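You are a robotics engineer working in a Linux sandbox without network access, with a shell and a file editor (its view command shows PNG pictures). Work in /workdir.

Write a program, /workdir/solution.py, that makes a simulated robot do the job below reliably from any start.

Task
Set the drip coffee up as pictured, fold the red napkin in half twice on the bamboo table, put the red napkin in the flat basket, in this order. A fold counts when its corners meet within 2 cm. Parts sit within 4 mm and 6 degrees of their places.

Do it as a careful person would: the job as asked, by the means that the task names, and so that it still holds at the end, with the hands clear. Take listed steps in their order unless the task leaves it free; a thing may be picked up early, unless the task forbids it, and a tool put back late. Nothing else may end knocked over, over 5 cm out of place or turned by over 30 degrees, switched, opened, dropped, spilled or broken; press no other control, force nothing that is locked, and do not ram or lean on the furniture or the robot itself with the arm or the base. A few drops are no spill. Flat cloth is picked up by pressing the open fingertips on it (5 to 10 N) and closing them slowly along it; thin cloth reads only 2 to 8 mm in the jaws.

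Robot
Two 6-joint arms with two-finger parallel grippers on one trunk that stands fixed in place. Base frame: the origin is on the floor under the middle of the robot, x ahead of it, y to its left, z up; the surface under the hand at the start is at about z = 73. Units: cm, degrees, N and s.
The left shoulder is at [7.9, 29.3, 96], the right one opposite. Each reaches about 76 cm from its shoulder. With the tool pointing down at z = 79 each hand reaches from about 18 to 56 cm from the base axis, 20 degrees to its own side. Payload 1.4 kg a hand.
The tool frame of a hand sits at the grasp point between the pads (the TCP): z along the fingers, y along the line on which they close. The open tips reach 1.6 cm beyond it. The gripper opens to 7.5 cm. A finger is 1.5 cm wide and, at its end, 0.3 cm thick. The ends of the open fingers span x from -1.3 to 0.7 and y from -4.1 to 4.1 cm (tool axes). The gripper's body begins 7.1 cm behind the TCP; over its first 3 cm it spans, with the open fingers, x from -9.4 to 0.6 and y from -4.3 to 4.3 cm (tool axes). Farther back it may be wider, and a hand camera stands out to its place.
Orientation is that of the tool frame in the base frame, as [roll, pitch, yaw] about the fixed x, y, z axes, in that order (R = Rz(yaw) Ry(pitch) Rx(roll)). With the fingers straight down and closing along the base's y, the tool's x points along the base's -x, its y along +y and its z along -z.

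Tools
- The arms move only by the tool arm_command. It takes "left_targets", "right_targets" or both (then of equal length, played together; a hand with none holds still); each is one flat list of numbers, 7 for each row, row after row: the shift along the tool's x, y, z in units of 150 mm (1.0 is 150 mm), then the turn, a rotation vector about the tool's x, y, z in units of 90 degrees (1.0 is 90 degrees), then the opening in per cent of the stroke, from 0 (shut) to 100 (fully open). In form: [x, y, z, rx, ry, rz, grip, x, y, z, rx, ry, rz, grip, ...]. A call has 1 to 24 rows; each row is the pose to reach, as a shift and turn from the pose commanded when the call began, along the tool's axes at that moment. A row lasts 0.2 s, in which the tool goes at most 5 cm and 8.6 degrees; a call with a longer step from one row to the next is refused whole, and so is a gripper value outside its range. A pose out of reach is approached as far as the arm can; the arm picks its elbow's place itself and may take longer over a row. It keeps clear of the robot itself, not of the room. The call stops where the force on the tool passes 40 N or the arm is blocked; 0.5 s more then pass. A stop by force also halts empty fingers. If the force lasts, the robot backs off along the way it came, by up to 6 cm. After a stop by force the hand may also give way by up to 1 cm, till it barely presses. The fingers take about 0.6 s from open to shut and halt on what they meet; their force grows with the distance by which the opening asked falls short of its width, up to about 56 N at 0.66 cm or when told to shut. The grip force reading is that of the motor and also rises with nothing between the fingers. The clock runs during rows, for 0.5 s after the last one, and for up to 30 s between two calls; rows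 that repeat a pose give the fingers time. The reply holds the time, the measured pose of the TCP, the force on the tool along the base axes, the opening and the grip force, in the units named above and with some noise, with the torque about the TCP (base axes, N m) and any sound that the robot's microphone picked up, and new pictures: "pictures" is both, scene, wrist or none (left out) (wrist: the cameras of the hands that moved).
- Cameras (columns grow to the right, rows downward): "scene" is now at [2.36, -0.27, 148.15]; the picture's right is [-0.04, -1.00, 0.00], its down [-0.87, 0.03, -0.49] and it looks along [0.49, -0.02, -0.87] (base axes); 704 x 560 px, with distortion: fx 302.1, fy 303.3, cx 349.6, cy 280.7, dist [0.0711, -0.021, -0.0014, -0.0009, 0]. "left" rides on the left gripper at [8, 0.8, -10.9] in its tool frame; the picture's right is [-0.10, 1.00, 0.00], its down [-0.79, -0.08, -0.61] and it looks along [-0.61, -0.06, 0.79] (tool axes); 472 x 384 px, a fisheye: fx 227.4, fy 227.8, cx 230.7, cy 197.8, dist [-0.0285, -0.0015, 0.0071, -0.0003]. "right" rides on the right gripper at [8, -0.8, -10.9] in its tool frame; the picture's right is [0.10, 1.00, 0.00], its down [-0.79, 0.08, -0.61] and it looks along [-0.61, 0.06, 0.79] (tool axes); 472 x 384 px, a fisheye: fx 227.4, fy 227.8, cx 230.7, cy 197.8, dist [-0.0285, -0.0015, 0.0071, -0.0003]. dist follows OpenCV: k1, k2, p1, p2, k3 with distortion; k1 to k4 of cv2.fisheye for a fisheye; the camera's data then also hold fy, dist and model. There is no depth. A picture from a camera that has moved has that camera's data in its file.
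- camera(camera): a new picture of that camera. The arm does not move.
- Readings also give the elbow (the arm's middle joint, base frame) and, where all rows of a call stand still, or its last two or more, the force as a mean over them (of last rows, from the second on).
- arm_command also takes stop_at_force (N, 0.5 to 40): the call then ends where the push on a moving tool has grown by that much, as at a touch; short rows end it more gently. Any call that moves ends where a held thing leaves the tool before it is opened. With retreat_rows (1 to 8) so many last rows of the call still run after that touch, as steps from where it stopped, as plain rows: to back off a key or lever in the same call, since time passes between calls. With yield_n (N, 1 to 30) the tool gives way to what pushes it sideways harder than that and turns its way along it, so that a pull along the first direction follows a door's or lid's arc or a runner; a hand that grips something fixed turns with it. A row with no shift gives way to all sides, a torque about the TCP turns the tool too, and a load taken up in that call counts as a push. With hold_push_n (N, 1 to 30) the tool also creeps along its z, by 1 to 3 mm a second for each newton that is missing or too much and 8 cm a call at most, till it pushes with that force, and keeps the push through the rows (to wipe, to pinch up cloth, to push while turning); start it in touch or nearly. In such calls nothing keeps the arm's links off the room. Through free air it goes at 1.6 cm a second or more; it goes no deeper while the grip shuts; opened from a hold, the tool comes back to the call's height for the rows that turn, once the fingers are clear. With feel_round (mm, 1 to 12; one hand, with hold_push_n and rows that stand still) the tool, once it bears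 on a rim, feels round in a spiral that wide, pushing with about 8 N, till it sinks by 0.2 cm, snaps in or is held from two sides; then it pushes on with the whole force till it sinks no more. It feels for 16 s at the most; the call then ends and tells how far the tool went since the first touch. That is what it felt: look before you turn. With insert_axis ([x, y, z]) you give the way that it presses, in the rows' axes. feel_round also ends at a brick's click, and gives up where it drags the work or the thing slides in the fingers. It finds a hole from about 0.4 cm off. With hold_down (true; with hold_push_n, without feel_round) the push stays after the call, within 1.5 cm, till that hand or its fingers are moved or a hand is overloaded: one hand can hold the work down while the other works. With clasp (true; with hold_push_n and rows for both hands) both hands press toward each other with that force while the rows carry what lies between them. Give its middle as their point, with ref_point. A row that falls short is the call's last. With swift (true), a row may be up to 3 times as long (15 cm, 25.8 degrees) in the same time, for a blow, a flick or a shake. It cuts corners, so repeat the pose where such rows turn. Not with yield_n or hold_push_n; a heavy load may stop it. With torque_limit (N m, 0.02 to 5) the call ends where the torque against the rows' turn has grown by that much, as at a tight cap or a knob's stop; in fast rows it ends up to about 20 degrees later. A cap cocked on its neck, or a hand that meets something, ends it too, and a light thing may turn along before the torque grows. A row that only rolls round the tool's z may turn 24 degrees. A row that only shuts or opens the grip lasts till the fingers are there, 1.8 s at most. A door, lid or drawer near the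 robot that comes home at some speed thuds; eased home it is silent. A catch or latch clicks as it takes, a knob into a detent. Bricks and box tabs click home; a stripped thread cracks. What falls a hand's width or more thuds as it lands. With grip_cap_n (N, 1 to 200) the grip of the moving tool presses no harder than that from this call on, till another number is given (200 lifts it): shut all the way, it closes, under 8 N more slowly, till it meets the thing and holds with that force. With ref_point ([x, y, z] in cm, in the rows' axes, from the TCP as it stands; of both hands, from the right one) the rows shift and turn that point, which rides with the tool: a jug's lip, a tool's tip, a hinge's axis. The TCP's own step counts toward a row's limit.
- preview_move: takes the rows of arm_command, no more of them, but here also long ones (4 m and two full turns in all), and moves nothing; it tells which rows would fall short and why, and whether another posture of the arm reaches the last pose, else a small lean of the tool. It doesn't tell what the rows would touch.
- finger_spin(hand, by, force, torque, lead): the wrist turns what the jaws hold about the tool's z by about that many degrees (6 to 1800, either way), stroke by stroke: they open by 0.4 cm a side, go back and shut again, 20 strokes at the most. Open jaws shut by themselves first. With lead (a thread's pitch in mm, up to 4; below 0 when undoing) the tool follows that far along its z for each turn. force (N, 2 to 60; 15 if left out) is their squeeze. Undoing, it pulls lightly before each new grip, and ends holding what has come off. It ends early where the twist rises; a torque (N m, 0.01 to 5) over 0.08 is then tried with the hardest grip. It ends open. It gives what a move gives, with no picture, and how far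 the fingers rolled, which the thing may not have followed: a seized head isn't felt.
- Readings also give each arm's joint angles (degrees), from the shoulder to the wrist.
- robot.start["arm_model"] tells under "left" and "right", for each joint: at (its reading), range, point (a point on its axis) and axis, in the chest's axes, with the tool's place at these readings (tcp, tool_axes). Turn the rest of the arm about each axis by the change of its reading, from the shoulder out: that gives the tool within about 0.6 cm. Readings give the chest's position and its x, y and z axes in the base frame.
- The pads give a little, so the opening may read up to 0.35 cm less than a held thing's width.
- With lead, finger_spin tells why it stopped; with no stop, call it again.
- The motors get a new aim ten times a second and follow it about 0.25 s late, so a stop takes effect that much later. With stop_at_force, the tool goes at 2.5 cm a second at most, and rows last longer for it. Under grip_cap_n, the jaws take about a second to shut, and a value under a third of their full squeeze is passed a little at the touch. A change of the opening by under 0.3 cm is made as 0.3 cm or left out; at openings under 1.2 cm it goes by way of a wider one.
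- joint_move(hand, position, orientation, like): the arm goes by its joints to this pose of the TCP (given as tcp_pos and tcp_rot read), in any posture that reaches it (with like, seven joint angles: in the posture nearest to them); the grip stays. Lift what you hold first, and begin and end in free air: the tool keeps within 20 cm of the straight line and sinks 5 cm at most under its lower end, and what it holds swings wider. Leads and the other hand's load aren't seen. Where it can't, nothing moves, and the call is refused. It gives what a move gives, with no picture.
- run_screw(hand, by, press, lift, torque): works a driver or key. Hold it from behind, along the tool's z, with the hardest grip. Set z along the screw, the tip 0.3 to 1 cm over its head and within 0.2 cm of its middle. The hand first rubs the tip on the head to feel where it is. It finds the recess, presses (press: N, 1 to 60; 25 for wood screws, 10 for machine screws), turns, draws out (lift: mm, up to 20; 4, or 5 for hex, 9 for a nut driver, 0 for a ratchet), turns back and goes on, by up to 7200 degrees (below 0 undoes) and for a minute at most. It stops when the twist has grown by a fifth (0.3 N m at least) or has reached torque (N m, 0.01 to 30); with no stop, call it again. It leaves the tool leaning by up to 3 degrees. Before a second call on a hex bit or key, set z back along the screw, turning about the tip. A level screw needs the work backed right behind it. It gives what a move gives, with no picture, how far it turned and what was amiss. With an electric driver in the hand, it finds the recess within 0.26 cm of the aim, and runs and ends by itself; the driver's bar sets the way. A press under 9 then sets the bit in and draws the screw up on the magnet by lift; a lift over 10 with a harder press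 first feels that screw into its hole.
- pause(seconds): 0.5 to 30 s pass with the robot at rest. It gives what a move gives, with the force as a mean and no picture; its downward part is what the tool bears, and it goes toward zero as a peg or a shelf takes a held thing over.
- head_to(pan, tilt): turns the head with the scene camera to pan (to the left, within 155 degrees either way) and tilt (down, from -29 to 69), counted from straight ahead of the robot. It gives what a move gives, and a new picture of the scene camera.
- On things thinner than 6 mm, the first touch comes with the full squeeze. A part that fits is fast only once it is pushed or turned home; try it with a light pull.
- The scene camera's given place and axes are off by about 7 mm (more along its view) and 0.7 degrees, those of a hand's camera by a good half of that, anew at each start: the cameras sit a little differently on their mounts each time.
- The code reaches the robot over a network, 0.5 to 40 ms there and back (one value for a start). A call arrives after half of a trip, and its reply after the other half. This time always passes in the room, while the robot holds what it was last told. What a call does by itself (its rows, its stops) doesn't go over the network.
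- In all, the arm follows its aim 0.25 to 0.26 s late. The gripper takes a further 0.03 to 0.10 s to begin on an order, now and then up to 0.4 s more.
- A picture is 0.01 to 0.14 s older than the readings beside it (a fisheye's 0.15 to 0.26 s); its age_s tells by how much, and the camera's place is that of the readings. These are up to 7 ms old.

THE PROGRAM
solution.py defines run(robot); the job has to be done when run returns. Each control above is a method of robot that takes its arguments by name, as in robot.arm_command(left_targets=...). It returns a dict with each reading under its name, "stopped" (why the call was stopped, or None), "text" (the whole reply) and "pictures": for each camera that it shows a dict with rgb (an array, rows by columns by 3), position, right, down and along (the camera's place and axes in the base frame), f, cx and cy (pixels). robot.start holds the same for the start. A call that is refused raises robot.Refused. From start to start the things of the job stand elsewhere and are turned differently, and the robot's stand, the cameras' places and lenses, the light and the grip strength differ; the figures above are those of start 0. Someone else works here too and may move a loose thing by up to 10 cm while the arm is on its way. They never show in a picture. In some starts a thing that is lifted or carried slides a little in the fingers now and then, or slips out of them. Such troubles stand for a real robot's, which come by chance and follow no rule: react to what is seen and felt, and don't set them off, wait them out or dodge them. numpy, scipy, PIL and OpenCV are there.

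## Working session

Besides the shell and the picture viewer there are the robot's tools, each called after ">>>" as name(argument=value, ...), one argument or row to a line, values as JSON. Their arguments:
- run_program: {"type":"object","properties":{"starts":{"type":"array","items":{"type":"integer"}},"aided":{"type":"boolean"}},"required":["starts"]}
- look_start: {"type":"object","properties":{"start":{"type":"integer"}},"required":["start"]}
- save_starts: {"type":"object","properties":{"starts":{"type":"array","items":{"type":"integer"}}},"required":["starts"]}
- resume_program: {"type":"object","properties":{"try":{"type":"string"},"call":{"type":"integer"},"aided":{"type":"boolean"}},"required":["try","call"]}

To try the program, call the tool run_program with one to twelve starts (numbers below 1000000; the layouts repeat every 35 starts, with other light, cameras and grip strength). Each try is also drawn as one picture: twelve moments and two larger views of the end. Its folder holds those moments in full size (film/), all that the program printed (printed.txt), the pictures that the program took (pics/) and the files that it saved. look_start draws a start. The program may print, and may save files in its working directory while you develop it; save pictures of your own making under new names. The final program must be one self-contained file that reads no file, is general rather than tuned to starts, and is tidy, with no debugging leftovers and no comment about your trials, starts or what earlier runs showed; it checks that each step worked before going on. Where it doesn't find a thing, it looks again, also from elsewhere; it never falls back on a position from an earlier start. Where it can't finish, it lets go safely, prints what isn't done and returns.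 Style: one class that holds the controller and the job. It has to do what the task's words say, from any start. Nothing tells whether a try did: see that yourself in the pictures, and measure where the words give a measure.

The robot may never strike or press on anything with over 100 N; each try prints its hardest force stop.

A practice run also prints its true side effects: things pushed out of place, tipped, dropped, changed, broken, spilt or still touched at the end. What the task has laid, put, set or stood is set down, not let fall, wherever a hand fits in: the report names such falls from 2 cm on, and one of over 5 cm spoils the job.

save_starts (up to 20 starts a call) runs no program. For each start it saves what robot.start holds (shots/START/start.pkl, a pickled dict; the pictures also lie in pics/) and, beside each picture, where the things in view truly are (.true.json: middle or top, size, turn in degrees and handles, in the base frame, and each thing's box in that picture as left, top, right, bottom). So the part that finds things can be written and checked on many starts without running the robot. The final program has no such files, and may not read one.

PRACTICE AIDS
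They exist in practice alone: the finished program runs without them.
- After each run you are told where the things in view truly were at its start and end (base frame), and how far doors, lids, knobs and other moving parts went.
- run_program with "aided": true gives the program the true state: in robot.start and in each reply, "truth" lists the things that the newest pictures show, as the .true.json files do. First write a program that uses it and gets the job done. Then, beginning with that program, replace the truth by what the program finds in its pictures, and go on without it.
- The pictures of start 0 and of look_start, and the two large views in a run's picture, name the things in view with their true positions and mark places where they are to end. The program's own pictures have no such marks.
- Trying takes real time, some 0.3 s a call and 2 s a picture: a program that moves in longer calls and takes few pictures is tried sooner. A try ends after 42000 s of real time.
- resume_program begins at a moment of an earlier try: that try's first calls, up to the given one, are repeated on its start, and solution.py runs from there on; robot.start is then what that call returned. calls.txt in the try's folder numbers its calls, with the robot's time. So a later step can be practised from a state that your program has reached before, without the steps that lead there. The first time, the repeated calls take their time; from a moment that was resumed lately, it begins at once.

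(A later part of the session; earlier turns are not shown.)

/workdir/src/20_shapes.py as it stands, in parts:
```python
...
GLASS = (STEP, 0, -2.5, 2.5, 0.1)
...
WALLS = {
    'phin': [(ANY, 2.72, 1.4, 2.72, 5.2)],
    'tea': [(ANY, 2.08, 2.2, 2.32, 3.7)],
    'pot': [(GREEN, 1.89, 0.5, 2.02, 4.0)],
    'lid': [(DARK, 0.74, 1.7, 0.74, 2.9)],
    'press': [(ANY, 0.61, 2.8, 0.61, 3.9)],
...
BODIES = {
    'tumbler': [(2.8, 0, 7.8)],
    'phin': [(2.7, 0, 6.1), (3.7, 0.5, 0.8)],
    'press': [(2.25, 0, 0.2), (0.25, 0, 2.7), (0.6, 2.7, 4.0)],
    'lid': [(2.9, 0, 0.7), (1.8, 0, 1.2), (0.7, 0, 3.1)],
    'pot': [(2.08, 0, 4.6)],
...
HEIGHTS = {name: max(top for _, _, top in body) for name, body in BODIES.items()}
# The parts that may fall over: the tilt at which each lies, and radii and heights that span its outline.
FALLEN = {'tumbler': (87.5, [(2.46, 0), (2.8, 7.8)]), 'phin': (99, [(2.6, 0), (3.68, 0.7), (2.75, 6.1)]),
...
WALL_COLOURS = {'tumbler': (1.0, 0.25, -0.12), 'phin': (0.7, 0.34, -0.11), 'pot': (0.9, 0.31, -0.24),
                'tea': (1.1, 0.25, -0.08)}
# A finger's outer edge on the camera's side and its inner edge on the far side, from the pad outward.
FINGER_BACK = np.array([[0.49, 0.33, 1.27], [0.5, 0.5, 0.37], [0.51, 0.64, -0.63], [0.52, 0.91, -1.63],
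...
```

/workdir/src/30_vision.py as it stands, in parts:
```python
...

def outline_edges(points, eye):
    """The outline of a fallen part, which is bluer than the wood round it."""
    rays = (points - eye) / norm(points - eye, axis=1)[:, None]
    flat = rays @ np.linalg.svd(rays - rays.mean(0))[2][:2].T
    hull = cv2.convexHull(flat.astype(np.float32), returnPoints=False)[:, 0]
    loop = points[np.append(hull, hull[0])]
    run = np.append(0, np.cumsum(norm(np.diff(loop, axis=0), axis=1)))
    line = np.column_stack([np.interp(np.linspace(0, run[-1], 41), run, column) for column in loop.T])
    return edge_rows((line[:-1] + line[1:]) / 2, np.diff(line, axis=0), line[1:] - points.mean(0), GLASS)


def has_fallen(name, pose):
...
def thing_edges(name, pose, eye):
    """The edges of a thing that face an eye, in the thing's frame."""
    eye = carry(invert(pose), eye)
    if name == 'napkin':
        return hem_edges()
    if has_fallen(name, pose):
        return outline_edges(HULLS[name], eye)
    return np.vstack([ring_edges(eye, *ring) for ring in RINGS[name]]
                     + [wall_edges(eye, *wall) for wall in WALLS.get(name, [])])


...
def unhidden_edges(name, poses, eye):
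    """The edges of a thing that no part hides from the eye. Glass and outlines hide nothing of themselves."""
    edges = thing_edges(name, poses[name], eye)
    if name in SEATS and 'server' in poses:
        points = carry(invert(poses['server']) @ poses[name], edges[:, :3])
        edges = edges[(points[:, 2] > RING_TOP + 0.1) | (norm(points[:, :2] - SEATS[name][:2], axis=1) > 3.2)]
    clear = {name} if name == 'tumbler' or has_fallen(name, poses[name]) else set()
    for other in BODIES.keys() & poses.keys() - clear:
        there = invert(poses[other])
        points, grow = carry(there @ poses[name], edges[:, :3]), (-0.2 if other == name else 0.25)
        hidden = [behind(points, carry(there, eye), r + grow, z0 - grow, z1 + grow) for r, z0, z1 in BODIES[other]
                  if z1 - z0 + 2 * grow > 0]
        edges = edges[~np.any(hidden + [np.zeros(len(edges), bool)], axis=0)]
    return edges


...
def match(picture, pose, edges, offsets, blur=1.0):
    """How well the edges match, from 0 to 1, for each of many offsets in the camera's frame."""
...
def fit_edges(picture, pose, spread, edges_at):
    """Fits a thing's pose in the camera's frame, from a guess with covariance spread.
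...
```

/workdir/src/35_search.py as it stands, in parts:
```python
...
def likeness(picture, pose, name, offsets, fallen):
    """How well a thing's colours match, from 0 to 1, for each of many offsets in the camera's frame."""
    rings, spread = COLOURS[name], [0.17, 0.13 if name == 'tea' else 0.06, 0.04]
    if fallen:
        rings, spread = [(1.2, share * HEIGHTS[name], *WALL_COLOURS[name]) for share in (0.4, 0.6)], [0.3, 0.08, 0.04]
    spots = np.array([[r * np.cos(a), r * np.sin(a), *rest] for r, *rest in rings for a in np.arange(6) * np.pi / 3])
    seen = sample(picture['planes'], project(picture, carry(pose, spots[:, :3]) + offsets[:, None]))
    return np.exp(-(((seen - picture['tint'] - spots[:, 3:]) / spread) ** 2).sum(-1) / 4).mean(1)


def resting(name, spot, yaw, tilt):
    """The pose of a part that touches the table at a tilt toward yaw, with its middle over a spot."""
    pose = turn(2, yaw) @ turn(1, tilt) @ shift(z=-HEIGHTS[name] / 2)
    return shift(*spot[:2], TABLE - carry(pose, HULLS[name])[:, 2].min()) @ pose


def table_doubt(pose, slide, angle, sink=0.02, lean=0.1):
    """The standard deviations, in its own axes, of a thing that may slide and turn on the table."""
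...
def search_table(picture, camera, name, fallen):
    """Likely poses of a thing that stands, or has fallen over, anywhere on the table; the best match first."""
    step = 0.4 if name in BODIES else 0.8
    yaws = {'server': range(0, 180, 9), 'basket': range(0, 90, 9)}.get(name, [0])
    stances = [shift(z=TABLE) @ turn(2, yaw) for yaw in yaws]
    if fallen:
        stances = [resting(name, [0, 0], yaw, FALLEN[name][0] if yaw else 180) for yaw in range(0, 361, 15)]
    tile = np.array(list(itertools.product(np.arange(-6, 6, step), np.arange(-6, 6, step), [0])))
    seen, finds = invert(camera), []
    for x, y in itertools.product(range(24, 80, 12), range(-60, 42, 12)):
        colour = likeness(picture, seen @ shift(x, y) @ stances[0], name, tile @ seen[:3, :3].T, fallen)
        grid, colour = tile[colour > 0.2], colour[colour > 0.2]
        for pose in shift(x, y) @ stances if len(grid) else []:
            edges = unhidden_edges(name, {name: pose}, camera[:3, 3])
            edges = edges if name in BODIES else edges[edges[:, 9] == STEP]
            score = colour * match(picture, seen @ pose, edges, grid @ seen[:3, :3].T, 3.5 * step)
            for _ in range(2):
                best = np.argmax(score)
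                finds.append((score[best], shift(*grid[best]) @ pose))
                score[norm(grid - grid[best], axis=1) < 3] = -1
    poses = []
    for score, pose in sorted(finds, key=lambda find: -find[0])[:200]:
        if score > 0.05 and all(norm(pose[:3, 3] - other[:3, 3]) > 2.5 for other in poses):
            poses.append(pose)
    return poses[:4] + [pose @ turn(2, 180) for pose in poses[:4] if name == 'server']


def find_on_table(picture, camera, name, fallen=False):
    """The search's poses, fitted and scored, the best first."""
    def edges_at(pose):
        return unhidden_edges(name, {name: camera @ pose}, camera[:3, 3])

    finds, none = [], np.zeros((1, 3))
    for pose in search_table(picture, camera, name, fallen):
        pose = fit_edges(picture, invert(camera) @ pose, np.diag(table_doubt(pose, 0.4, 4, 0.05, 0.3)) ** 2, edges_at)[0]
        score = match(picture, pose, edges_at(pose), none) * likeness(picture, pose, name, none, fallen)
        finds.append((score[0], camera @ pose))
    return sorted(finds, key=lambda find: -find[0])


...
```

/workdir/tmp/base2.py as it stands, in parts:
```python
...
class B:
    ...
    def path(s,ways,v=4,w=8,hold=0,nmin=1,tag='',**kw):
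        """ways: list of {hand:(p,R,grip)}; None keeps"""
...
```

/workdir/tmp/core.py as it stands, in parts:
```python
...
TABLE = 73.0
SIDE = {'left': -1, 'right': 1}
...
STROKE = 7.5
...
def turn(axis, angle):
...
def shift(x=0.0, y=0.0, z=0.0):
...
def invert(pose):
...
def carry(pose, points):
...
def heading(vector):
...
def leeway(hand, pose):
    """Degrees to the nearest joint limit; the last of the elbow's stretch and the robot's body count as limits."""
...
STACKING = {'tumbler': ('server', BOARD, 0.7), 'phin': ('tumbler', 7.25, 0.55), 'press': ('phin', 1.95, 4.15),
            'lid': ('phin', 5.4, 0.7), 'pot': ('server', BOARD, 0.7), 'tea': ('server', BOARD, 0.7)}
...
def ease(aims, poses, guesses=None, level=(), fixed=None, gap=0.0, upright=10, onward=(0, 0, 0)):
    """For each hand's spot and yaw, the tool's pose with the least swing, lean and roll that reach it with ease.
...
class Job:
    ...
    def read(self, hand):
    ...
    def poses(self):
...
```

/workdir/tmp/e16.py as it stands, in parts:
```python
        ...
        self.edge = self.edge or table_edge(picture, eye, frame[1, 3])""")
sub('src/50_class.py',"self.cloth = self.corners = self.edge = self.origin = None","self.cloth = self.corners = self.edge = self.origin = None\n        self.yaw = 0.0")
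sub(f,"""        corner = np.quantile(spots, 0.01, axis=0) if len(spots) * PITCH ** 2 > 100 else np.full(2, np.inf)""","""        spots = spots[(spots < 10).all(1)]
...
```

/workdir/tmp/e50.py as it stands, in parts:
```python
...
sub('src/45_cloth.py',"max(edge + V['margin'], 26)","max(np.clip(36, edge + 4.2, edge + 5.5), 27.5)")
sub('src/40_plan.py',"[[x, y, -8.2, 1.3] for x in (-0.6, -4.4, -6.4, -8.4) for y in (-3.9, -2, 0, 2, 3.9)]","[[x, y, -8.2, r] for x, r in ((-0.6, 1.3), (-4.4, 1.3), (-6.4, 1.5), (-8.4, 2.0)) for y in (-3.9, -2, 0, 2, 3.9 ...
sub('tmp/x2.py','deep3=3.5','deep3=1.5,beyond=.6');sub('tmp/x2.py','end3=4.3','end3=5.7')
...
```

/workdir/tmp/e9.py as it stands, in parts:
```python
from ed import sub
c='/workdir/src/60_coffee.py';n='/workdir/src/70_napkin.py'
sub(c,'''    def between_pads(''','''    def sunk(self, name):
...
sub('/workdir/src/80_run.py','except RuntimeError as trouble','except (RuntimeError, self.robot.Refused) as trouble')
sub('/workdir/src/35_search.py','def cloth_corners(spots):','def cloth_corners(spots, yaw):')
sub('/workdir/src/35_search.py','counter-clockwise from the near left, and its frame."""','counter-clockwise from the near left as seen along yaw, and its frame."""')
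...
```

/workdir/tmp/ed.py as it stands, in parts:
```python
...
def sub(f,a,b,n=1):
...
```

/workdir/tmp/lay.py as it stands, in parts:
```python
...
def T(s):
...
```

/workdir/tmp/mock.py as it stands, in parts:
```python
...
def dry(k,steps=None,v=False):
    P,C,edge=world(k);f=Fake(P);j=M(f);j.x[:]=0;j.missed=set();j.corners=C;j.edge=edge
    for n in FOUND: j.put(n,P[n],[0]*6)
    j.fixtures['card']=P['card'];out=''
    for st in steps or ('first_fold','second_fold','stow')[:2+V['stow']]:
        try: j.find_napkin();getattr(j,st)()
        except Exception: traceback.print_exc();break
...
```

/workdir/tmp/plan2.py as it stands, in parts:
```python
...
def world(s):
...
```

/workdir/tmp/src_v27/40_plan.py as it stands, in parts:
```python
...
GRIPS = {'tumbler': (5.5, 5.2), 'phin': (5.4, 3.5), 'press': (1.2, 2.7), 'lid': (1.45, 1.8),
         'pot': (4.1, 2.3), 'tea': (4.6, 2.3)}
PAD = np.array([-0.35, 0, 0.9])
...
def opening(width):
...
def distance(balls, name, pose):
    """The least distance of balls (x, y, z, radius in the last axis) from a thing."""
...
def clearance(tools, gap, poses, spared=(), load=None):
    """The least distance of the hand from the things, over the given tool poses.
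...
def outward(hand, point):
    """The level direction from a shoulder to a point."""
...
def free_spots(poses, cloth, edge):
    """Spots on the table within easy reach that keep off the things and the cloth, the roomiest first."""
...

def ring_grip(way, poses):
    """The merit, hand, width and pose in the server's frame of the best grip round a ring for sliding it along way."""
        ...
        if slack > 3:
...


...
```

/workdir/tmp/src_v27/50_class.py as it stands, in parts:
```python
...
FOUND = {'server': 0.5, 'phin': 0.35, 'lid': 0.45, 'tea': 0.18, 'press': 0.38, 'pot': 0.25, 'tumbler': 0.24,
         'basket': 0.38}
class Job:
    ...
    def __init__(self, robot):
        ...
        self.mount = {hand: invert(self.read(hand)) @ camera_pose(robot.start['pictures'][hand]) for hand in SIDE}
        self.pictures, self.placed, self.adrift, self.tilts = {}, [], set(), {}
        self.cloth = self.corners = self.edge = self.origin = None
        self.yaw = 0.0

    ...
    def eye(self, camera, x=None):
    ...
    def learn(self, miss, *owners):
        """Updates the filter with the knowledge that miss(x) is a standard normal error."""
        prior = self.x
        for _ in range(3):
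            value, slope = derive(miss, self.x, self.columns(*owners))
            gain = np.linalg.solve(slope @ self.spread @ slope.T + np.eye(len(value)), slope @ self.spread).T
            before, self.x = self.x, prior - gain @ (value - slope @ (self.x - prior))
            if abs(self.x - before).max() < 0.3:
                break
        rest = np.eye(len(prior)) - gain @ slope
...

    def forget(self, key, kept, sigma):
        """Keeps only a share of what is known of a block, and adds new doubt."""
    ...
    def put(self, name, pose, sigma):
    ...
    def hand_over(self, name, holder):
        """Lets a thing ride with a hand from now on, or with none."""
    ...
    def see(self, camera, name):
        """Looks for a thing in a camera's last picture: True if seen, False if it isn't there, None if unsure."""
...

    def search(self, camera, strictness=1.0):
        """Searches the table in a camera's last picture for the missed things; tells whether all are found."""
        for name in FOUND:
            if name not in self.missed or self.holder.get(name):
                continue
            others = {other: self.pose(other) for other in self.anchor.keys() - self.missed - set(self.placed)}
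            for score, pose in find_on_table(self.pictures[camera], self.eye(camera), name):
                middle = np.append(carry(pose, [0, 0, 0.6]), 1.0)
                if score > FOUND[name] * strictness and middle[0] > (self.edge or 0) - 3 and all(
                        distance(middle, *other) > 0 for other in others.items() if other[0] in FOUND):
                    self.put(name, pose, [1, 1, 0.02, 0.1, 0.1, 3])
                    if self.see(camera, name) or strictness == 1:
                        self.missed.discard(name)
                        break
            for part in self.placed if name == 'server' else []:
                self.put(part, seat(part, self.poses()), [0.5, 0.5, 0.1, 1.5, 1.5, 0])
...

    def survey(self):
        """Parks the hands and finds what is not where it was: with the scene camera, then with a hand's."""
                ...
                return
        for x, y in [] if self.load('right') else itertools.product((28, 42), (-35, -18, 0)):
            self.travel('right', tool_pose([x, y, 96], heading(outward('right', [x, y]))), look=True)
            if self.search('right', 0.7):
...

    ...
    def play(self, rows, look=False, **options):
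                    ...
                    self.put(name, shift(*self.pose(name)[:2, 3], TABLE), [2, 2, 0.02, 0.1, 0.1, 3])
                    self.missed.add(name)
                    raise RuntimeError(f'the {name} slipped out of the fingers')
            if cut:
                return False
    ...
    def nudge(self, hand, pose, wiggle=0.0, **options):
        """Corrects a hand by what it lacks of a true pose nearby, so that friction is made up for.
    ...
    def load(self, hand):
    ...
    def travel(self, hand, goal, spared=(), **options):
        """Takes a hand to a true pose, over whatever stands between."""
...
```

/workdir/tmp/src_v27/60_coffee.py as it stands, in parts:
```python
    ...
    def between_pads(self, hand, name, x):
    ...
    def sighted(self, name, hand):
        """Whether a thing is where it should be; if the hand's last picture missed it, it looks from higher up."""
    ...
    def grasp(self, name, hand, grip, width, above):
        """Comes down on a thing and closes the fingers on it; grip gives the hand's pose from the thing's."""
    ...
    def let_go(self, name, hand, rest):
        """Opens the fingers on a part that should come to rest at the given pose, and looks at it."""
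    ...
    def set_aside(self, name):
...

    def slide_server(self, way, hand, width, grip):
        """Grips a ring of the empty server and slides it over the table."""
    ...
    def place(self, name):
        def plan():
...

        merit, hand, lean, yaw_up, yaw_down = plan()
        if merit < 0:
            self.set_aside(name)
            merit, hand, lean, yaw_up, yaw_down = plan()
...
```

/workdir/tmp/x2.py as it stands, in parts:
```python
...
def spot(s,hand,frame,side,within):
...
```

View /workdir/tmp/a.png

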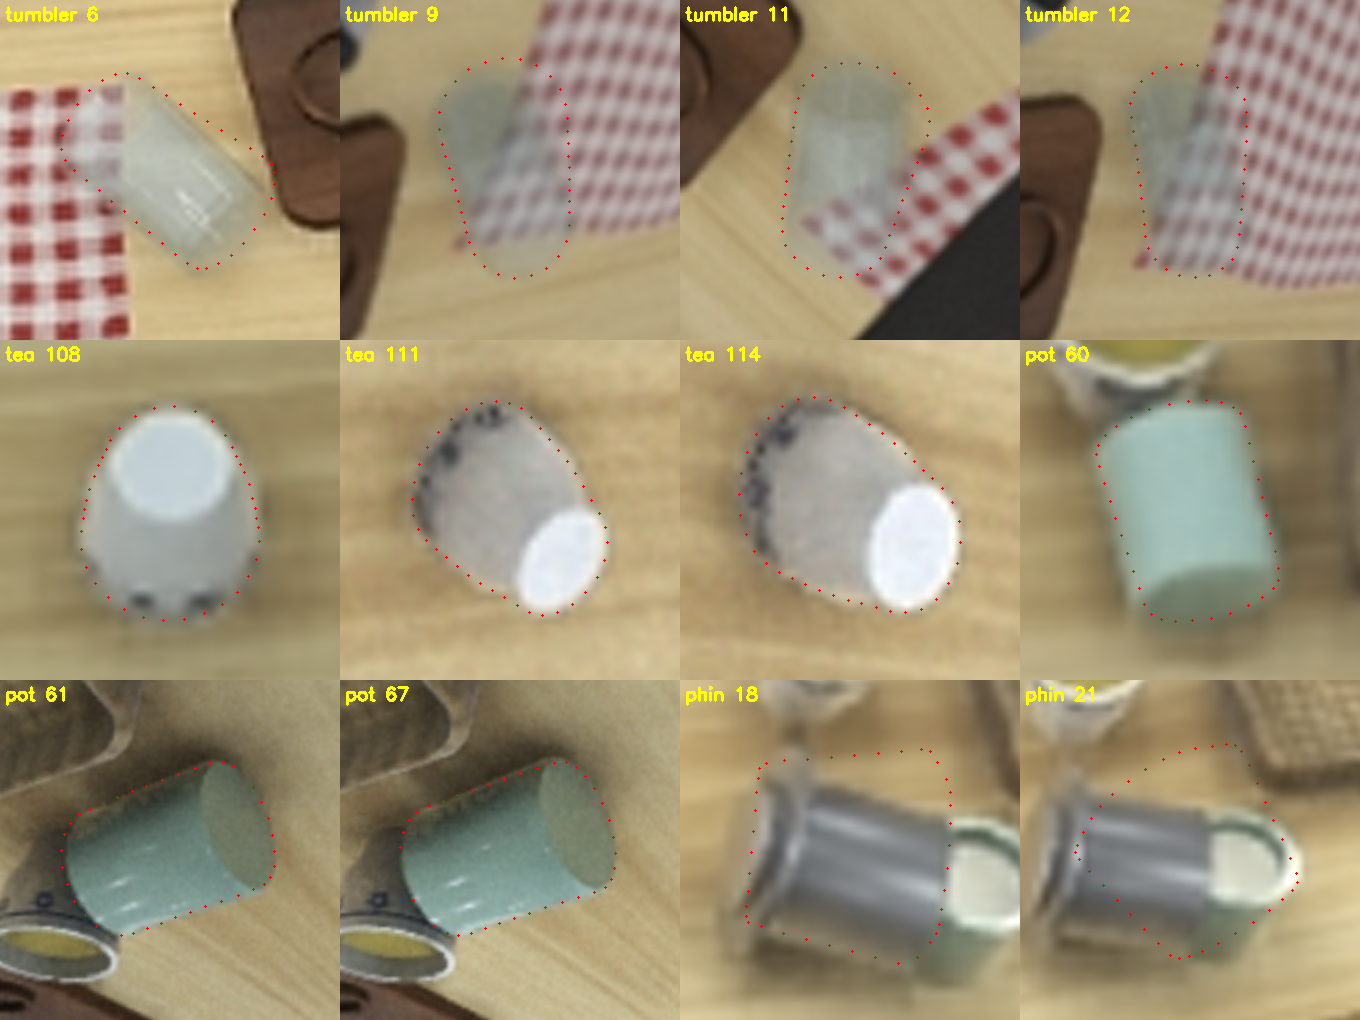

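```bash
cd /workdir; python3 - <<'EOF'
import sys; sys.path.insert(0,'tmp')
from ed import sub
s=open('src/20_shapes.py').read()
a=s.index('# The parts that may fall over');b=s.index("# A finger's outer edge")
s=s[:a]+'''# The parts that may fall over: the tilt at which each lies, and the brightness, blueness and redness of its wall.
FALLEN = {'tumbler': (88, 1.0, 0.25, -0.12), 'phin': (99, 0.7, 0.34, -0.11), 'pot': (88, 0.9, 0.31, -0.24),
          'tea': (80, 1.1, 0.25, -0.08)}
# Their convex pieces, each spanned by rings of a radius and a height.
PIECES = {'tumbler': [[(2.35, 0), (2.75, 7.8)]], 'phin': [[(2.7, 0), (2.72, 6.1)], [(3.68, 0.6), (3.68, 0.8)]],
          'pot': [[(1.82, 0), (2.05, 4.6)]], 'tea': [[(1.6, 0), (2.1, 2.2), (2.33, 4.2)]]}
HULLS = {name: [np.array([carry(turn(2, angle), [r, 0, z]) for r, z in rings for angle in range(0, 360, 15)])
                for rings in pieces] for name, pieces in PIECES.items()}
'''+s[b:]
open('src/20_shapes.py','w').write(s)
sub('src/30_vision.py','''def outline_edges(points, eye):
    """The outline of a fallen part, which is bluer than the wood round it."""
''','''def outline_edges(eye, look, points):
''')
sub('src/30_vision.py','line[1:] - points.mean(0), GLASS)','line[1:] - points.mean(0), look)')
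sub('src/30_vision.py','return outline_edges(HULLS[name], eye)','return np.vstack([outline_edges(eye, WALLS[name][0][0], hull) for hull in HULLS[name]])')
sub('src/30_vision.py','''Glass and outlines hide nothing of themselves.''','''Glass hides nothing of itself.''')
sub('src/30_vision.py','''    clear = {name} if name == 'tumbler' or has_fallen(name, poses[name]) else set()
    for other in BODIES.keys() & poses.keys() - clear:
''','''    for other in BODIES.keys() & poses.keys() - ({name} & {'tumbler'}):
''')
sub('src/35_search.py','*WALL_COLOURS[name])','*FALLEN[name][1:])')
sub('src/35_search.py','''def resting(name, spot, yaw, tilt):
    """The pose of a part that touches the table at a tilt toward yaw, with its middle over a spot."""
    pose = turn(2, yaw) @ turn(1, tilt) @ shift(z=-HEIGHTS[name] / 2)
    return shift(*spot[:2], TABLE - carry(pose, HULLS[name])[:, 2].min()) @ pose
''','''def grounded(name, pose):
    """A part's pose, raised or lowered until it touches the table."""
    return shift(z=TABLE - carry(pose, np.vstack(HULLS[name]))[:, 2].min()) @ pose


def resting(name, spot, yaw, tilt):
    """The pose of a part that touches the table at a tilt toward yaw, with its middle over a spot."""
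    return grounded(name, shift(*spot) @ turn(2, yaw) @ turn(1, tilt) @ shift(z=-HEIGHTS[name] / 2))


def fallen_poses(name, spot):
    """The ways in which a part may lie at a spot: on its side, or upside down."""
    return [resting(name, spot, yaw, FALLEN[name][0]) for yaw in range(0, 360, 15)] + [resting(name, spot, 0, 180)]
''')
sub('src/35_search.py','''    stances = [shift(z=TABLE) @ turn(2, yaw) for yaw in yaws]
    if fallen:
        stances = [resting(name, [0, 0], yaw, FALLEN[name][0] if yaw else 180) for yaw in range(0, 361, 15)]
''','''    stances = fallen_poses(name, [0, 0]) if fallen else [shift(z=TABLE) @ turn(2, yaw) for yaw in yaws]
''')
EOF
./build.sh; cd tmp; python3 k3.py; python3 k4.py
```

```text
t1236 tumbler 6 s yaw -53.0 UP 0.17(t0 y95 d1.4) 0.16(t0 y10 d28.4) | FALLEN 0.87(t88 y-136 d1.2) 0.82(t88 y45 d0.8) 0.68(t88 y90 d1.0) 2.3s
t1236 tumbler 7 s yaw -53.0 UP 0.17(t0 y-134 d28.1) 0.15(t0 y-60 d0.7) | FALLEN 0.87(t88 y-136 d1.3) 0.83(t88 y43 d0.8) 0.60(t88 y-90 d0.9) 2.0s
t1236 tumbler 8 s yaw -53.0 UP 0.17(t0 y-34 d28.5) 0.13(t0 y68 d0.9) | FALLEN 0.88(t88 y-135 d1.0) 0.84(t88 y46 d0.7) 0.65(t88 y89 d1.1) 2.0s
t1236 tumbler 9 r yaw -53.0 UP 0.11(t0 y65 d2.5) 0.11(t0 y-7 d60.2) | FALLEN 0.51(t88 y40 d0.7) 0.47(t88 y-136 d0.5) 0.36(t88 y28 d21.6) 2.5s
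t1236 tumbler 10 r yaw -53.0 UP 0.11(t0 y-66 d39.0) 0.10(t0 y111 d27.4) | FALLEN 0.44(t88 y13 d52.4) 0.41(t88 y120 d54.1) 0.41(t88 y-77 d53.9) 1.7s
t1236 tumbler 11 r yaw -53.0 UP 0.12(t0 y59 d0.5) 0.09(t0 y123 d40.2) | FALLEN 0.72(t88 y43 d1.2) 0.62(t88 y-135 d1.5) 0.51(t88 y88 d0.7) 1.3s
t1236 tumbler 12 r yaw -53.0 UP 0.14(t0 y-92 d26.6) 0.11(t0 y26 d1.3) | FALLEN 0.59(t88 y-136 d1.6) 0.58(t88 y47 d1.3) 0.43(t88 y34 d23.1) 1.6s
t1238 tea 108 s yaw -175.0 UP 0.05(t0 y-76 d21.4) 0.05(t0 y-78 d17.3) | FALLEN 0.60(t180 y17 d1.4) 0.51(t80 y150 d36.5) 0.46(t80 y-60 d1.8) 2.9s
t1238 tea 109 s yaw -175.0 UP 0.06(t0 y-102 d17.0) 0.04(t0 y-175 d37.3) | FALLEN 0.58(t180 y50 d1.3) 0.47(t180 y70 d36.7) 0.44(t80 y-43 d1.8) 3.1s
t1238 tea 110 s yaw -175.0 UP 0.05(t0 y65 d19.3) 0.05(t0 y94 d22.5) | FALLEN 0.59(t180 y-4 d1.2) 0.44(t80 y15 d1.7) 0.44(t80 y-62 d1.7) 3.6s
t1238 tea 111 r yaw -175.0 UP  | FALLEN 0.59(t180 y76 d0.2) 0.53(t80 y-122 d0.3) 0.45(t80 y76 d0.8) 2.2s
t1238 tea 112 r yaw -175.0 UP  | FALLEN 0.27(t80 y151 d59.4) 0.27(t80 y-151 d44.2) 0.25(t80 y109 d44.3) 1.8s
t1238 tea 113 r yaw -175.0 UP  | FALLEN 0.50(t180 y77 d1.8) 0.41(t80 y87 d38.0) 0.41(t80 y-178 d37.8) 2.2s
t1238 tea 114 r yaw -175.0 UP  | FALLEN 0.57(t180 y48 d0.7) 0.56(t80 y-104 d0.7) 0.45(t80 y94 d1.1) 2.6s
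rt667 pot 60 s yaw -87.0 UP 0.12(t0 y123 d0.6) 0.10(t0 y31 d39.2) | FALLEN 0.84(t88 y-179 d0.7) 0.83(t88 y-1 d0.5) 0.73(t180 y178 d0.3) 0.3s
rt667 pot 61 r yaw -87.0 UP 0.22(t0 y7 d39.6) 0.14(t0 y-31 d26.2) | FALLEN 0.69(t88 y1 d0.3) 0.64(t88 y-167 d2.5) 0.47(t88 y-47 d2.5) 0.6s
rt667 pot 62 s yaw -87.0 UP 0.11(t0 y161 d0.6) 0.10(t0 y58 d39.1) | FALLEN 0.84(t88 y180 d0.4) 0.83(t88 y-1 d0.5) 0.73(t180 y-165 d0.3) 0.3s
rt667 pot 63 r yaw -87.0 UP 0.21(t0 y5 d39.5) 0.16(t0 y-21 d38.6) | FALLEN 0.66(t88 y-0 d0.3) 0.62(t88 y-167 d0.6) 0.41(t88 y-43 d2.8) 0.6s
rt667 pot 64 s yaw -87.0 UP 0.11(t0 y11 d0.7) 0.10(t0 y65 d39.0) | FALLEN 0.85(t88 y180 d0.6) 0.83(t88 y-1 d0.5) 0.73(t180 y-160 d0.3) 0.3s
rt667 pot 65 r yaw -87.0 UP 0.23(t0 y19 d39.6) 0.14(t0 y32 d38.6) | FALLEN 0.63(t88 y0 d0.4) 0.63(t88 y-165 d0.8) 0.43(t88 y-43 d2.5) 0.6s
rt667 pot 67 r yaw -87.0 UP 0.22(t0 y-5 d39.6) 0.14(t0 y159 d26.0) | FALLEN 0.70(t88 y179 d0.4) 0.67(t88 y0 d0.4) 0.67(t88 y-166 d2.7) 0.6s
art44 phin 18 s yaw 171.0 UP 0.31(t0 y-88 d36.0) 0.18(t0 y-39 d30.1) | FALLEN 0.30(t180 y17 d12.1) 0.28(t99 y179 d12.2) 0.25(t99 y13 d2.6) 2.1s
art44 phin 20 s yaw 171.0 UP 0.17(t0 y-94 d27.6) 0.09(t0 y32 d36.1) | FALLEN 0.35(t99 y46 d31.7) 0.35(t99 y163 d37.0) 0.31(t180 y28 d12.1) 2.2s
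art44 phin 21 s yaw 171.0 UP 0.22(t0 y-143 d34.3) 0.07(t0 y-9 d31.8) | FALLEN 0.32(t180 y-29 d12.2) 0.28(t99 y179 d12.3) 0.23(t99 y167 d25.6) 2.0s
tumbler 6 s true 37.0 0.65/0.89(t88 y-136) 0.50/0.60(t88 y-176) 0.50/0.54(t88 y-45) 0.45/0.51(t88 y106) 0.42/0.66(t88 y58) 0.40/0.68(t180 y75)
tumbler 9 r true 37.0 0.68/0.69(t88 y-145) 0.50/0.58(t88 y90) 0.47/0.68(t88 y41) 0.47/0.71(t88 y-138) 0.42/0.65(t88 y33) 0.42/0.44(t88 y-101)
tumbler 11 r true 37.0 0.55/0.81(t88 y42) 0.50/0.67(t88 y-147) 0.45/0.75(t88 y35) 0.45/0.72(t88 y-136) 0.42/0.60(t88 y-123) 0.42/0.48(t88 y-2)
tumbler 12 r true 37.0 0.50/0.66(t88 y-147) 0.40/0.74(t88 y48) 0.40/0.41(t88 y105) 0.40/0.75(t88 y-134) 0.35/0.47(t88 y69) 0.33/0.53(t88 y59)
tea 108 s true -85.0 1.00/0.79(t180 y31) 0.60/0.59(t80 y164) 0.55/0.56(t80 y-167) 0.53/0.53(t80 y-16) 0.50/0.54(t80 y14) 0.50/0.55(t80 y31)
tea 111 r true -85.0 0.93/0.66(t180 y84) 0.75/0.59(t80 y-122) 0.68/0.56(t80 y-132) 0.65/0.50(t80 y33) 0.55/0.49(t80 y75) 0.55/0.45(t80 y-111)
tea 114 r true -85.0 0.93/0.67(t180 y66) 0.88/0.67(t80 y-104) 0.70/0.61(t80 y-95) 0.62/0.51(t80 y59) 0.60/0.48(t80 y-116) 0.57/0.51(t80 y95)
pot 60 s true 3.0 0.78/0.95(t88 y1) 0.67/0.92(t88 y12) 0.62/0.92(t88 y165) 0.50/0.93(t88 y-167) 0.47/0.87(t88 y-13) 0.47/0.95(t88 y-180)
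pot 61 r true 3.0 0.67/0.87(t88 y1) 0.66/0.79(t88 y-168) 0.62/0.83(t88 y-176) 0.58/0.78(t88 y-8) 0.58/0.79(t88 y172) 0.50/0.62(t88 y-118)
pot 67 r true 3.0 0.67/0.83(t88 y-0) 0.62/0.79(t88 y-168) 0.53/0.72(t88 y-9) 0.52/0.73(t88 y-154) 0.52/0.79(t88 y173) 0.50/0.85(t88 y179)
phin 18 s true 261.0 0.39/0.27(t99 y138) 0.34/0.21(t99 y-107) 0.33/0.30(t99 y163) 0.33/0.24(t99 y-10) 0.31/0.27(t99 y13) 0.29/0.24(t99 y29)
phin 21 s true 261.0 0.40/0.27(t99 y139) 0.39/0.29(t99 y164) 0.34/0.26(t99 y153) 0.34/0.21(t99 y-75) 0.33/0.23(t99 y14) 0.29/0.26(t99 y-42)
```

View /workdir/tmp/a.png

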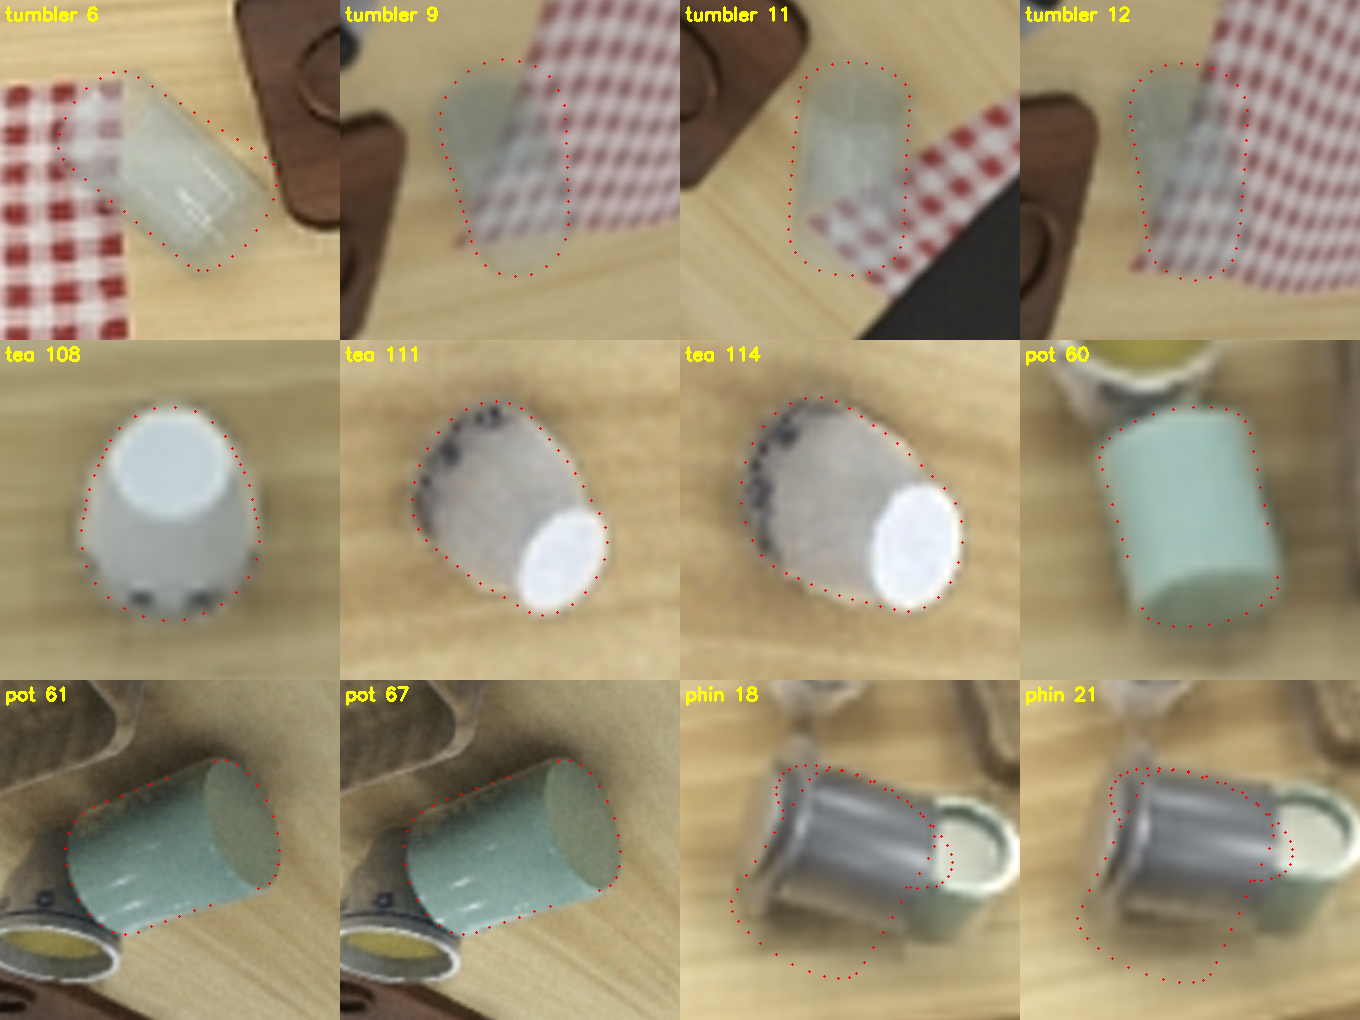

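```bash
cd /workdir; python3 - <<'EOF'
import sys; sys.path.insert(0,'tmp')
from ed import sub
sub('src/30_vision.py','''def outline_edges(eye, look, points):
''','''def outline_edges(eye, points):
    """The outline of a fallen part's piece, which is bluer than the wood round it."""
''')
sub('src/30_vision.py','line[1:] - points.mean(0), look)','line[1:] - points.mean(0), GLASS)')
sub('src/30_vision.py','outline_edges(eye, WALLS[name][0][0], hull)','outline_edges(eye, hull)')
sub('src/35_search.py','''def find_on_table(picture, camera, name, fallen=False):
    """The search's poses, fitted and scored, the best first."""
    def edges_at(pose):
        return unhidden_edges(name, {name: camera @ pose}, camera[:3, 3])

    finds, none = [], np.zeros((1, 3))
    for pose in search_table(picture, camera, name, fallen):
        pose = fit_edges(picture, invert(camera) @ pose, np.diag(table_doubt(pose, 0.4, 4, 0.05, 0.3)) ** 2, edges_at)[0]
        score = match(picture, pose, edges_at(pose), none) * likeness(picture, pose, name, none, fallen)
        finds.append((score[0], camera @ pose))
    return sorted(finds, key=lambda find: -find[0])
''','''def fit_on_table(picture, camera, name, pose, doubt):
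    """Fits a thing that lies about so on the table; returns its score, the share of its edges found, and its pose."""
    def edges_at(pose):
        return unhidden_edges(name, {name: camera @ pose}, camera[:3, 3])

    spread, none = np.diag(table_doubt(pose, doubt, 4, doubt / 8, 0.3)) ** 2, np.zeros((1, 3))
    seen, share, _ = fit_edges(picture, invert(camera) @ pose, spread, edges_at)
    score = match(picture, seen, edges_at(seen), none) * likeness(picture, seen, name, none, has_fallen(name, pose))
    return score[0], share, camera @ seen


def find_on_table(picture, camera, name, fallen):
    """The search's poses, fitted and scored, the best first."""
    finds = [fit_on_table(picture, camera, name, pose, 0.4) for pose in search_table(picture, camera, name, fallen)]
    return sorted(finds, key=lambda find: -find[0])
''')
sub('src/40_plan.py','''def ring_grip(way, poses):''','''def plan_turn(name, others, starts, ends):
    """The merit, hand, grip and last tool pose for taking a part across its waist from one of starts to one of ends."""
    def best(hand, tools, first=None):
        options = [(-np.inf, 0)]
        for i, tool in enumerate(tools):
            slack = min(leeway(hand, tool), leeway(hand, shift(z=6) @ tool)) if tool[2, 2] < -0.5 else 0
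            if slack > 2:
                room = clearance([tool, shift(z=4) @ tool], opening(GRIPS[name][0]), others, ['table'])
                effort = 0 if first is None else (3 - np.trace(invert(first)[:3, :3] @ tool[:3, :3])) / 10
                options.append((min(slack / 8, room, 1.2) - effort - 10 * (room < 0.4), i))
        return max(options)

    plans = [(-np.inf,)]
    for hand, angle in itertools.product(SIDE, range(0, 360, 8)):
        grip = shift(z=GRIPS[name][1] + 0.5) @ turn(1, angle) @ shift(*-PAD)
        up, start = best(hand, starts @ grip)
        if up > 0:
            down, end = best(hand, ends @ grip, starts[start] @ grip)
            plans.append((min(up, down), hand, starts[start] @ grip, ends[end] @ grip))
    return max(plans, key=lambda plan: plan[0])


def plan_righting(name, poses, cloth, edge):
    """A hand and its poses for taking a fallen part and putting it down upright, or else lying handier for that."""
    pose, others = poses[name], {other: pose for other, pose in poses.items() if other != name}
    on_top, spots = pose[2, 2] < -0.7, free_spots(others, cloth, edge)[:12:3]
    starts = [pose @ turn(2, roll) for roll in range(0, 360, 20 if on_top else 180)]
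    for tilt in (95,) if on_top else (6, 18, FALLEN[name][0]):
        yaws = range(0, 360, 30) if tilt < 45 else range(90, 271, 30)
        ends = [resting(name, spot, yaw, tilt) @ turn(2, roll) for spot in spots for yaw in yaws for roll in (0, 180)]
        merit, *plan = plan_turn(name, others, starts, ends)
        if merit > 0:
            return plan
    raise RuntimeError(f'there is no room to stand the {name} up')


def ring_grip(way, poses):''')
sub('src/50_class.py',"self.pictures, self.placed, self.adrift, self.tilts = {}, [], set(), {}","self.pictures, self.placed, self.adrift, self.dropped, self.tilts = {}, [], set(), set(), {}")
sub('src/50_class.py','''    def search(self, camera, strictness=1.0):
        """Searches the table in a camera's last picture for the missed things; tells whether all are found."""
        for name in FOUND:
            if name not in self.missed or self.holder.get(name):
                continue
            others = {other: self.pose(other) for other in self.anchor.keys() - self.missed - set(self.placed)}
            for score, pose in find_on_table(self.pictures[camera], self.eye(camera), name):
                middle = np.append(carry(pose, [0, 0, 0.6]), 1.0)
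                if score > FOUND[name] * strictness and middle[0] > (self.edge or 0) - 3 and all(
                        distance(middle, *other) > 0 for other in others.items() if other[0] in FOUND):
                    self.put(name, pose, [1, 1, 0.02, 0.1, 0.1, 3])
                    if self.see(camera, name) or strictness == 1:
                        self.missed.discard(name)
                        break
''','''    def finds(self, camera, name, enough, fallen=False):
        """Poses in which a camera's last picture shows a thing well enough, where no other thing stands."""
        others = FOUND.keys() - self.missed - set(self.placed)
        for score, _, pose in find_on_table(self.pictures[camera], self.eye(camera), name, fallen):
            middle = np.append(carry(pose, [0, 0, HEIGHTS[name] / 2 if fallen else 0.6]), 1.0)
            if score > enough and middle[0] > (self.edge or 0) - 3 and all(
                    distance(middle, other, self.pose(other)) > 0 for other in others):
                yield pose

    def find_fallen(self, name):
        """Searches the scene for a part that has fallen over, and looks from close by at how it lies."""
        pose = next(self.finds('scene', name, 0.35, True), None)
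        if pose is not None:
            self.put(name, pose, table_doubt(pose, 1, 20))
            spot = carry(pose, [0, 0, HEIGHTS[name] / 2])
            hand, merits = 'left' if spot[1] > 0 else 'right', 0
            for swing in (-40, 40):
                aim = spot + [0, 0, 7], heading(outward(hand, spot)) + swing
                self.travel(hand, ease({hand: aim}, self.poses(), gap=STROKE)[0][hand], gap=STROKE, look=True)
                fits = [fit_on_table(self.pictures[hand], self.eye(hand), name, way, 1) for way in fallen_poses(name, spot)]
                merits += np.array([score + share for score, share, _ in fits])
            pose = fits[np.argmax(merits)][2]
            self.put(name, pose, table_doubt(pose, 0.5, 4, 0.2))
            if self.see(hand, name):
                self.missed.discard(name)

    def search(self, camera, strictness=1.0):
        """Searches the table in a camera's last picture for the missed things; tells whether all are found."""
        for name in FOUND:
            if name not in self.missed or self.holder.get(name):
                continue
            for pose in self.finds(camera, name, FOUND[name] * strictness):
                self.put(name, pose, table_doubt(pose, 1, 3))
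                if self.see(camera, name) or strictness == 1:
                    self.missed.discard(name)
                    break
''')
sub('src/50_class.py','''                return
        for x, y in [] if self.load('right')''','''                return
        for name in self.missed & self.dropped & FALLEN.keys():
            self.find_fallen(name)
            if not self.missed:
                return
        for x, y in [] if self.load('right')''')
sub('src/50_class.py','''                    self.missed.add(name)
''','''                    self.missed.add(name)
                    self.dropped.add(name)
''')
sub('src/60_coffee.py','''    def slide_server(self''','''    def right(self, name):
        """Takes a fallen part by its waist and puts it down nearer to upright."""
        hand, start, end = plan_righting(name, self.poses(), self.cloth, self.edge)
        grip = invert(self.pose(name)) @ start
        self.grasp(name, hand, lambda pose: pose @ grip, GRIPS[name][0], 5)
        self.origin = np.append(carry(end, PAD)[:2], TABLE), heading(end[:2, 1]) - 90
        self.forget(name, 1, [0.15, 0.15, 0.15, 3, 3, 0])
        self.learn(lambda x: self.between_pads(hand, name, x), hand, name)
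        self.hand_over(name, hand)
        self.travel(hand, shift(z=2) @ end, speed=2.0, look=True)
        for _ in range(4):
            self.nudge(hand, grounded(name, self.pose(name)) @ invert(self.load(hand)[1]), look=True)
        pose = self.pose(name)
        lying = resting(name, carry(pose, [0, 0, HEIGHTS[name] / 2]), heading(pose[:2, 2]), FALLEN[name][0])
        self.let_go(name, hand, lying if has_fallen(name, pose) else shift(*pose[:2, 3], TABLE))
        if not self.sighted(name, hand):
            self.survey()

    def slide_server(self''')
sub('src/60_coffee.py','''        merit, hand, lean, yaw_up, yaw_down = plan()
        if merit < 0:
            self.set_aside(name)''','''        for _ in range(3):
            if has_fallen(name, self.pose(name)):
                self.right(name)
        merit, hand, lean, yaw_up, yaw_down = plan()
        if merit < 0:
            self.set_aside(name)''')
EOF
./build.sh; cd tmp; cat plan2.py | head -30; cat > k5.py <<'EOF'
from plan2 import *
import time
rng=np.random.default_rng(0)
def tl(T): return 'lean%.0f yaw%.0f at %s'%(np.degrees(np.arctan2(T[:3,2]@np.cross(T[:3,1],[0,0,1]),-T[2,2])),heading(T[:2,1])-90,T[:3,3].round())
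for k in range(0,35,2):
    P,C,edge=world(k,False) if 0 else world0(k)
    name=list(FALLEN)[rng.integers(4)];cloth=np.array([C[0]+a*(C[1]-C[0])+b*(C[3]-C[0]) for a in np.linspace(0,1,12) for b in np.linspace(0,1,12)])
    P[name]=resting(name,P[name][:3,3]+[*rng.normal(0,1,2),0],rng.uniform(0,360),FALLEN[name][0] if rng.random()<.8 else 180);out=''
    for it in range(4):
        t=time.time()
        try: hand,a,b=plan_righting(name,P,cloth,edge)
        except RuntimeError as e: out+=' FAIL';break
        Q=b@invert(a)@P[name];tilt=np.degrees(np.arccos(Q[2,2]))
        out+='\n    %s %s -> %s tilt %.0f (%.1fs)'%(hand,tl(a),tl(b),tilt,time.time()-t)
        if tilt<45: break
        P[name]=resting(name,carry(Q,[0,0,HEIGHTS[name]/2]),heading(Q[:2,2]),FALLEN[name][0])
    print(k,name,out)
EOF
```

```text
import sys,pickle,time;sys.path.insert(0,'/workdir/tmp')
from core import *
from lay import T
np.set_printoptions(precision=0,suppress=True,linewidth=200)
LY=pickle.load(open('/workdir/tmp/layouts.pkl','rb'))
def world(s):
    P=dict(LY[s]);P.pop('napkin',None)
    for n in STACKING: P[n]=seat(n,P)
    P['table']=shift(z=TABLE);P['card']=shift(*P['server'][:3,3])@CARD
    d=T(s);C=np.array(d['red napkin']['own_corners']);edge=d.get('bamboo table',{'top':[70]})['top'][0]-35.3
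    return P,C,edge
if __name__=='__main__':
  for s in map(int,sys.argv[1:]):
    P,C,edge=world(s);H=side_frame(C[0],C[1]);t0=time.time()
    print('layout',s,'edge',edge,'near',C[:2,:2].ravel())
    for hand in SIDE:
        for f in (1,-1):
            r=[ease(corner_aims(H,x,z,27,{hand:f}),P,level=[hand]*(z==0))[1:] for x,z in ((1.5,0),(8,31))]
            print('  pinch1',hand,f,[(t[hand],round(c,1)) for t,c in r])
    for th in (0,20,40):
        S=flat_frame([0,0],th-90);pts=np.array([[x,y,0] for x in (0,9,19) for y in (-15,-7,0,7,15)])
        S=shift(max(edge+2,26)-carry(S,pts)[:,0].min(),-10)@S
        while distance(np.column_stack([carry(S,pts),0*pts[:,0]]),'server',P['server'])<2.5 or S[1,3]<P['server'][1,3]+10: S=shift(y=1)@S
        out=[];g=None
        for x,z in ((-3,31),(18,11),(2,1)):
            _,g,c=ease(corner_aims(S,x,z,27,{'left':1,'right':1}),P,g);out.append((g['left'],g['right'],round(c,1)))
        print(' th',th,S[:2,3],*out)
        E=S@shift(7.2,-15)@turn(2,90)
        for fl,fr in itertools.product((1,-1),(1,-1)):
            out=[];g=None
```

```bash
cd /workdir/tmp; python3 - <<'EOF'
s=open('k5.py').read()
s=s.replace("P,C,edge=world(k,False) if 0 else world0(k)","P,C,edge=world(k)").replace("    P[name]=resting(name,P[name][:3,3]+","    for n in list(STACKING)[list(STACKING).index(name):]: P[n]=LY[k][n]\n    P[name]=resting(name,P[name][:3,3]+")
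open('k5.py','w').write(s)
EOF
time python3 k5.py
```

```text
0 tea 
    right lean48 yaw-54 at [ 42. -15.  75.] -> lean-37 yaw-60 at [30. -8. 76.] tilt 95 (1.6s)
    left lean28 yaw-60 at [29. -7. 76.] -> lean-46 yaw60 at [34. -8. 77.] tilt 6 (0.8s)
2 pot 
    right lean36 yaw83 at [ 37. -16.  76.] -> lean-46 yaw-240 at [39. -6. 77.] tilt 6 (0.5s)
4 pot 
    right lean20 yaw-231 at [ 38. -19.  76.] -> lean-50 yaw-240 at [ 39. -10.  77.] tilt 18 (0.5s)
6 tea 
    right lean12 yaw-49 at [ 41. -33.  76.] -> lean12 yaw-90 at [ 32. -24.  76.] tilt 80 (0.7s)
    right lean36 yaw90 at [ 32. -26.  76.] -> lean-38 yaw90 at [ 30. -18.  77.] tilt 6 (1.0s)Traceback (most recent call last):
  File "/workdir/tmp/k5.py", line 12, in <module>
    try: hand,a,b=plan_righting(name,P,cloth,edge)
                  ~~~~~~~~~~~~~^^^^^^^^^^^^^^^^^^^
  File "/workdir/tmp/core.py", line 805, in plan_righting
    merit, *plan = plan_turn(name, others, starts, ends)
                   ~~~~~~~~~^^^^^^^^^^^^^^^^^^^^^^^^^^^^
  File "/workdir/tmp/core.py", line 792, in plan_turn
    down, end = best(hand, ends @ grip, starts[start] @ grip)
                           ~~~~~^~~~~~
ValueError: matmul: Input operand 1 has a mismatch in its core dimension 0, with gufunc signature (n?,k),(k,m?)->(n?,m?) (size 4 is different from 0)

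real	0m6.701s
user	0m3.909s
sys	0m0.082s
```

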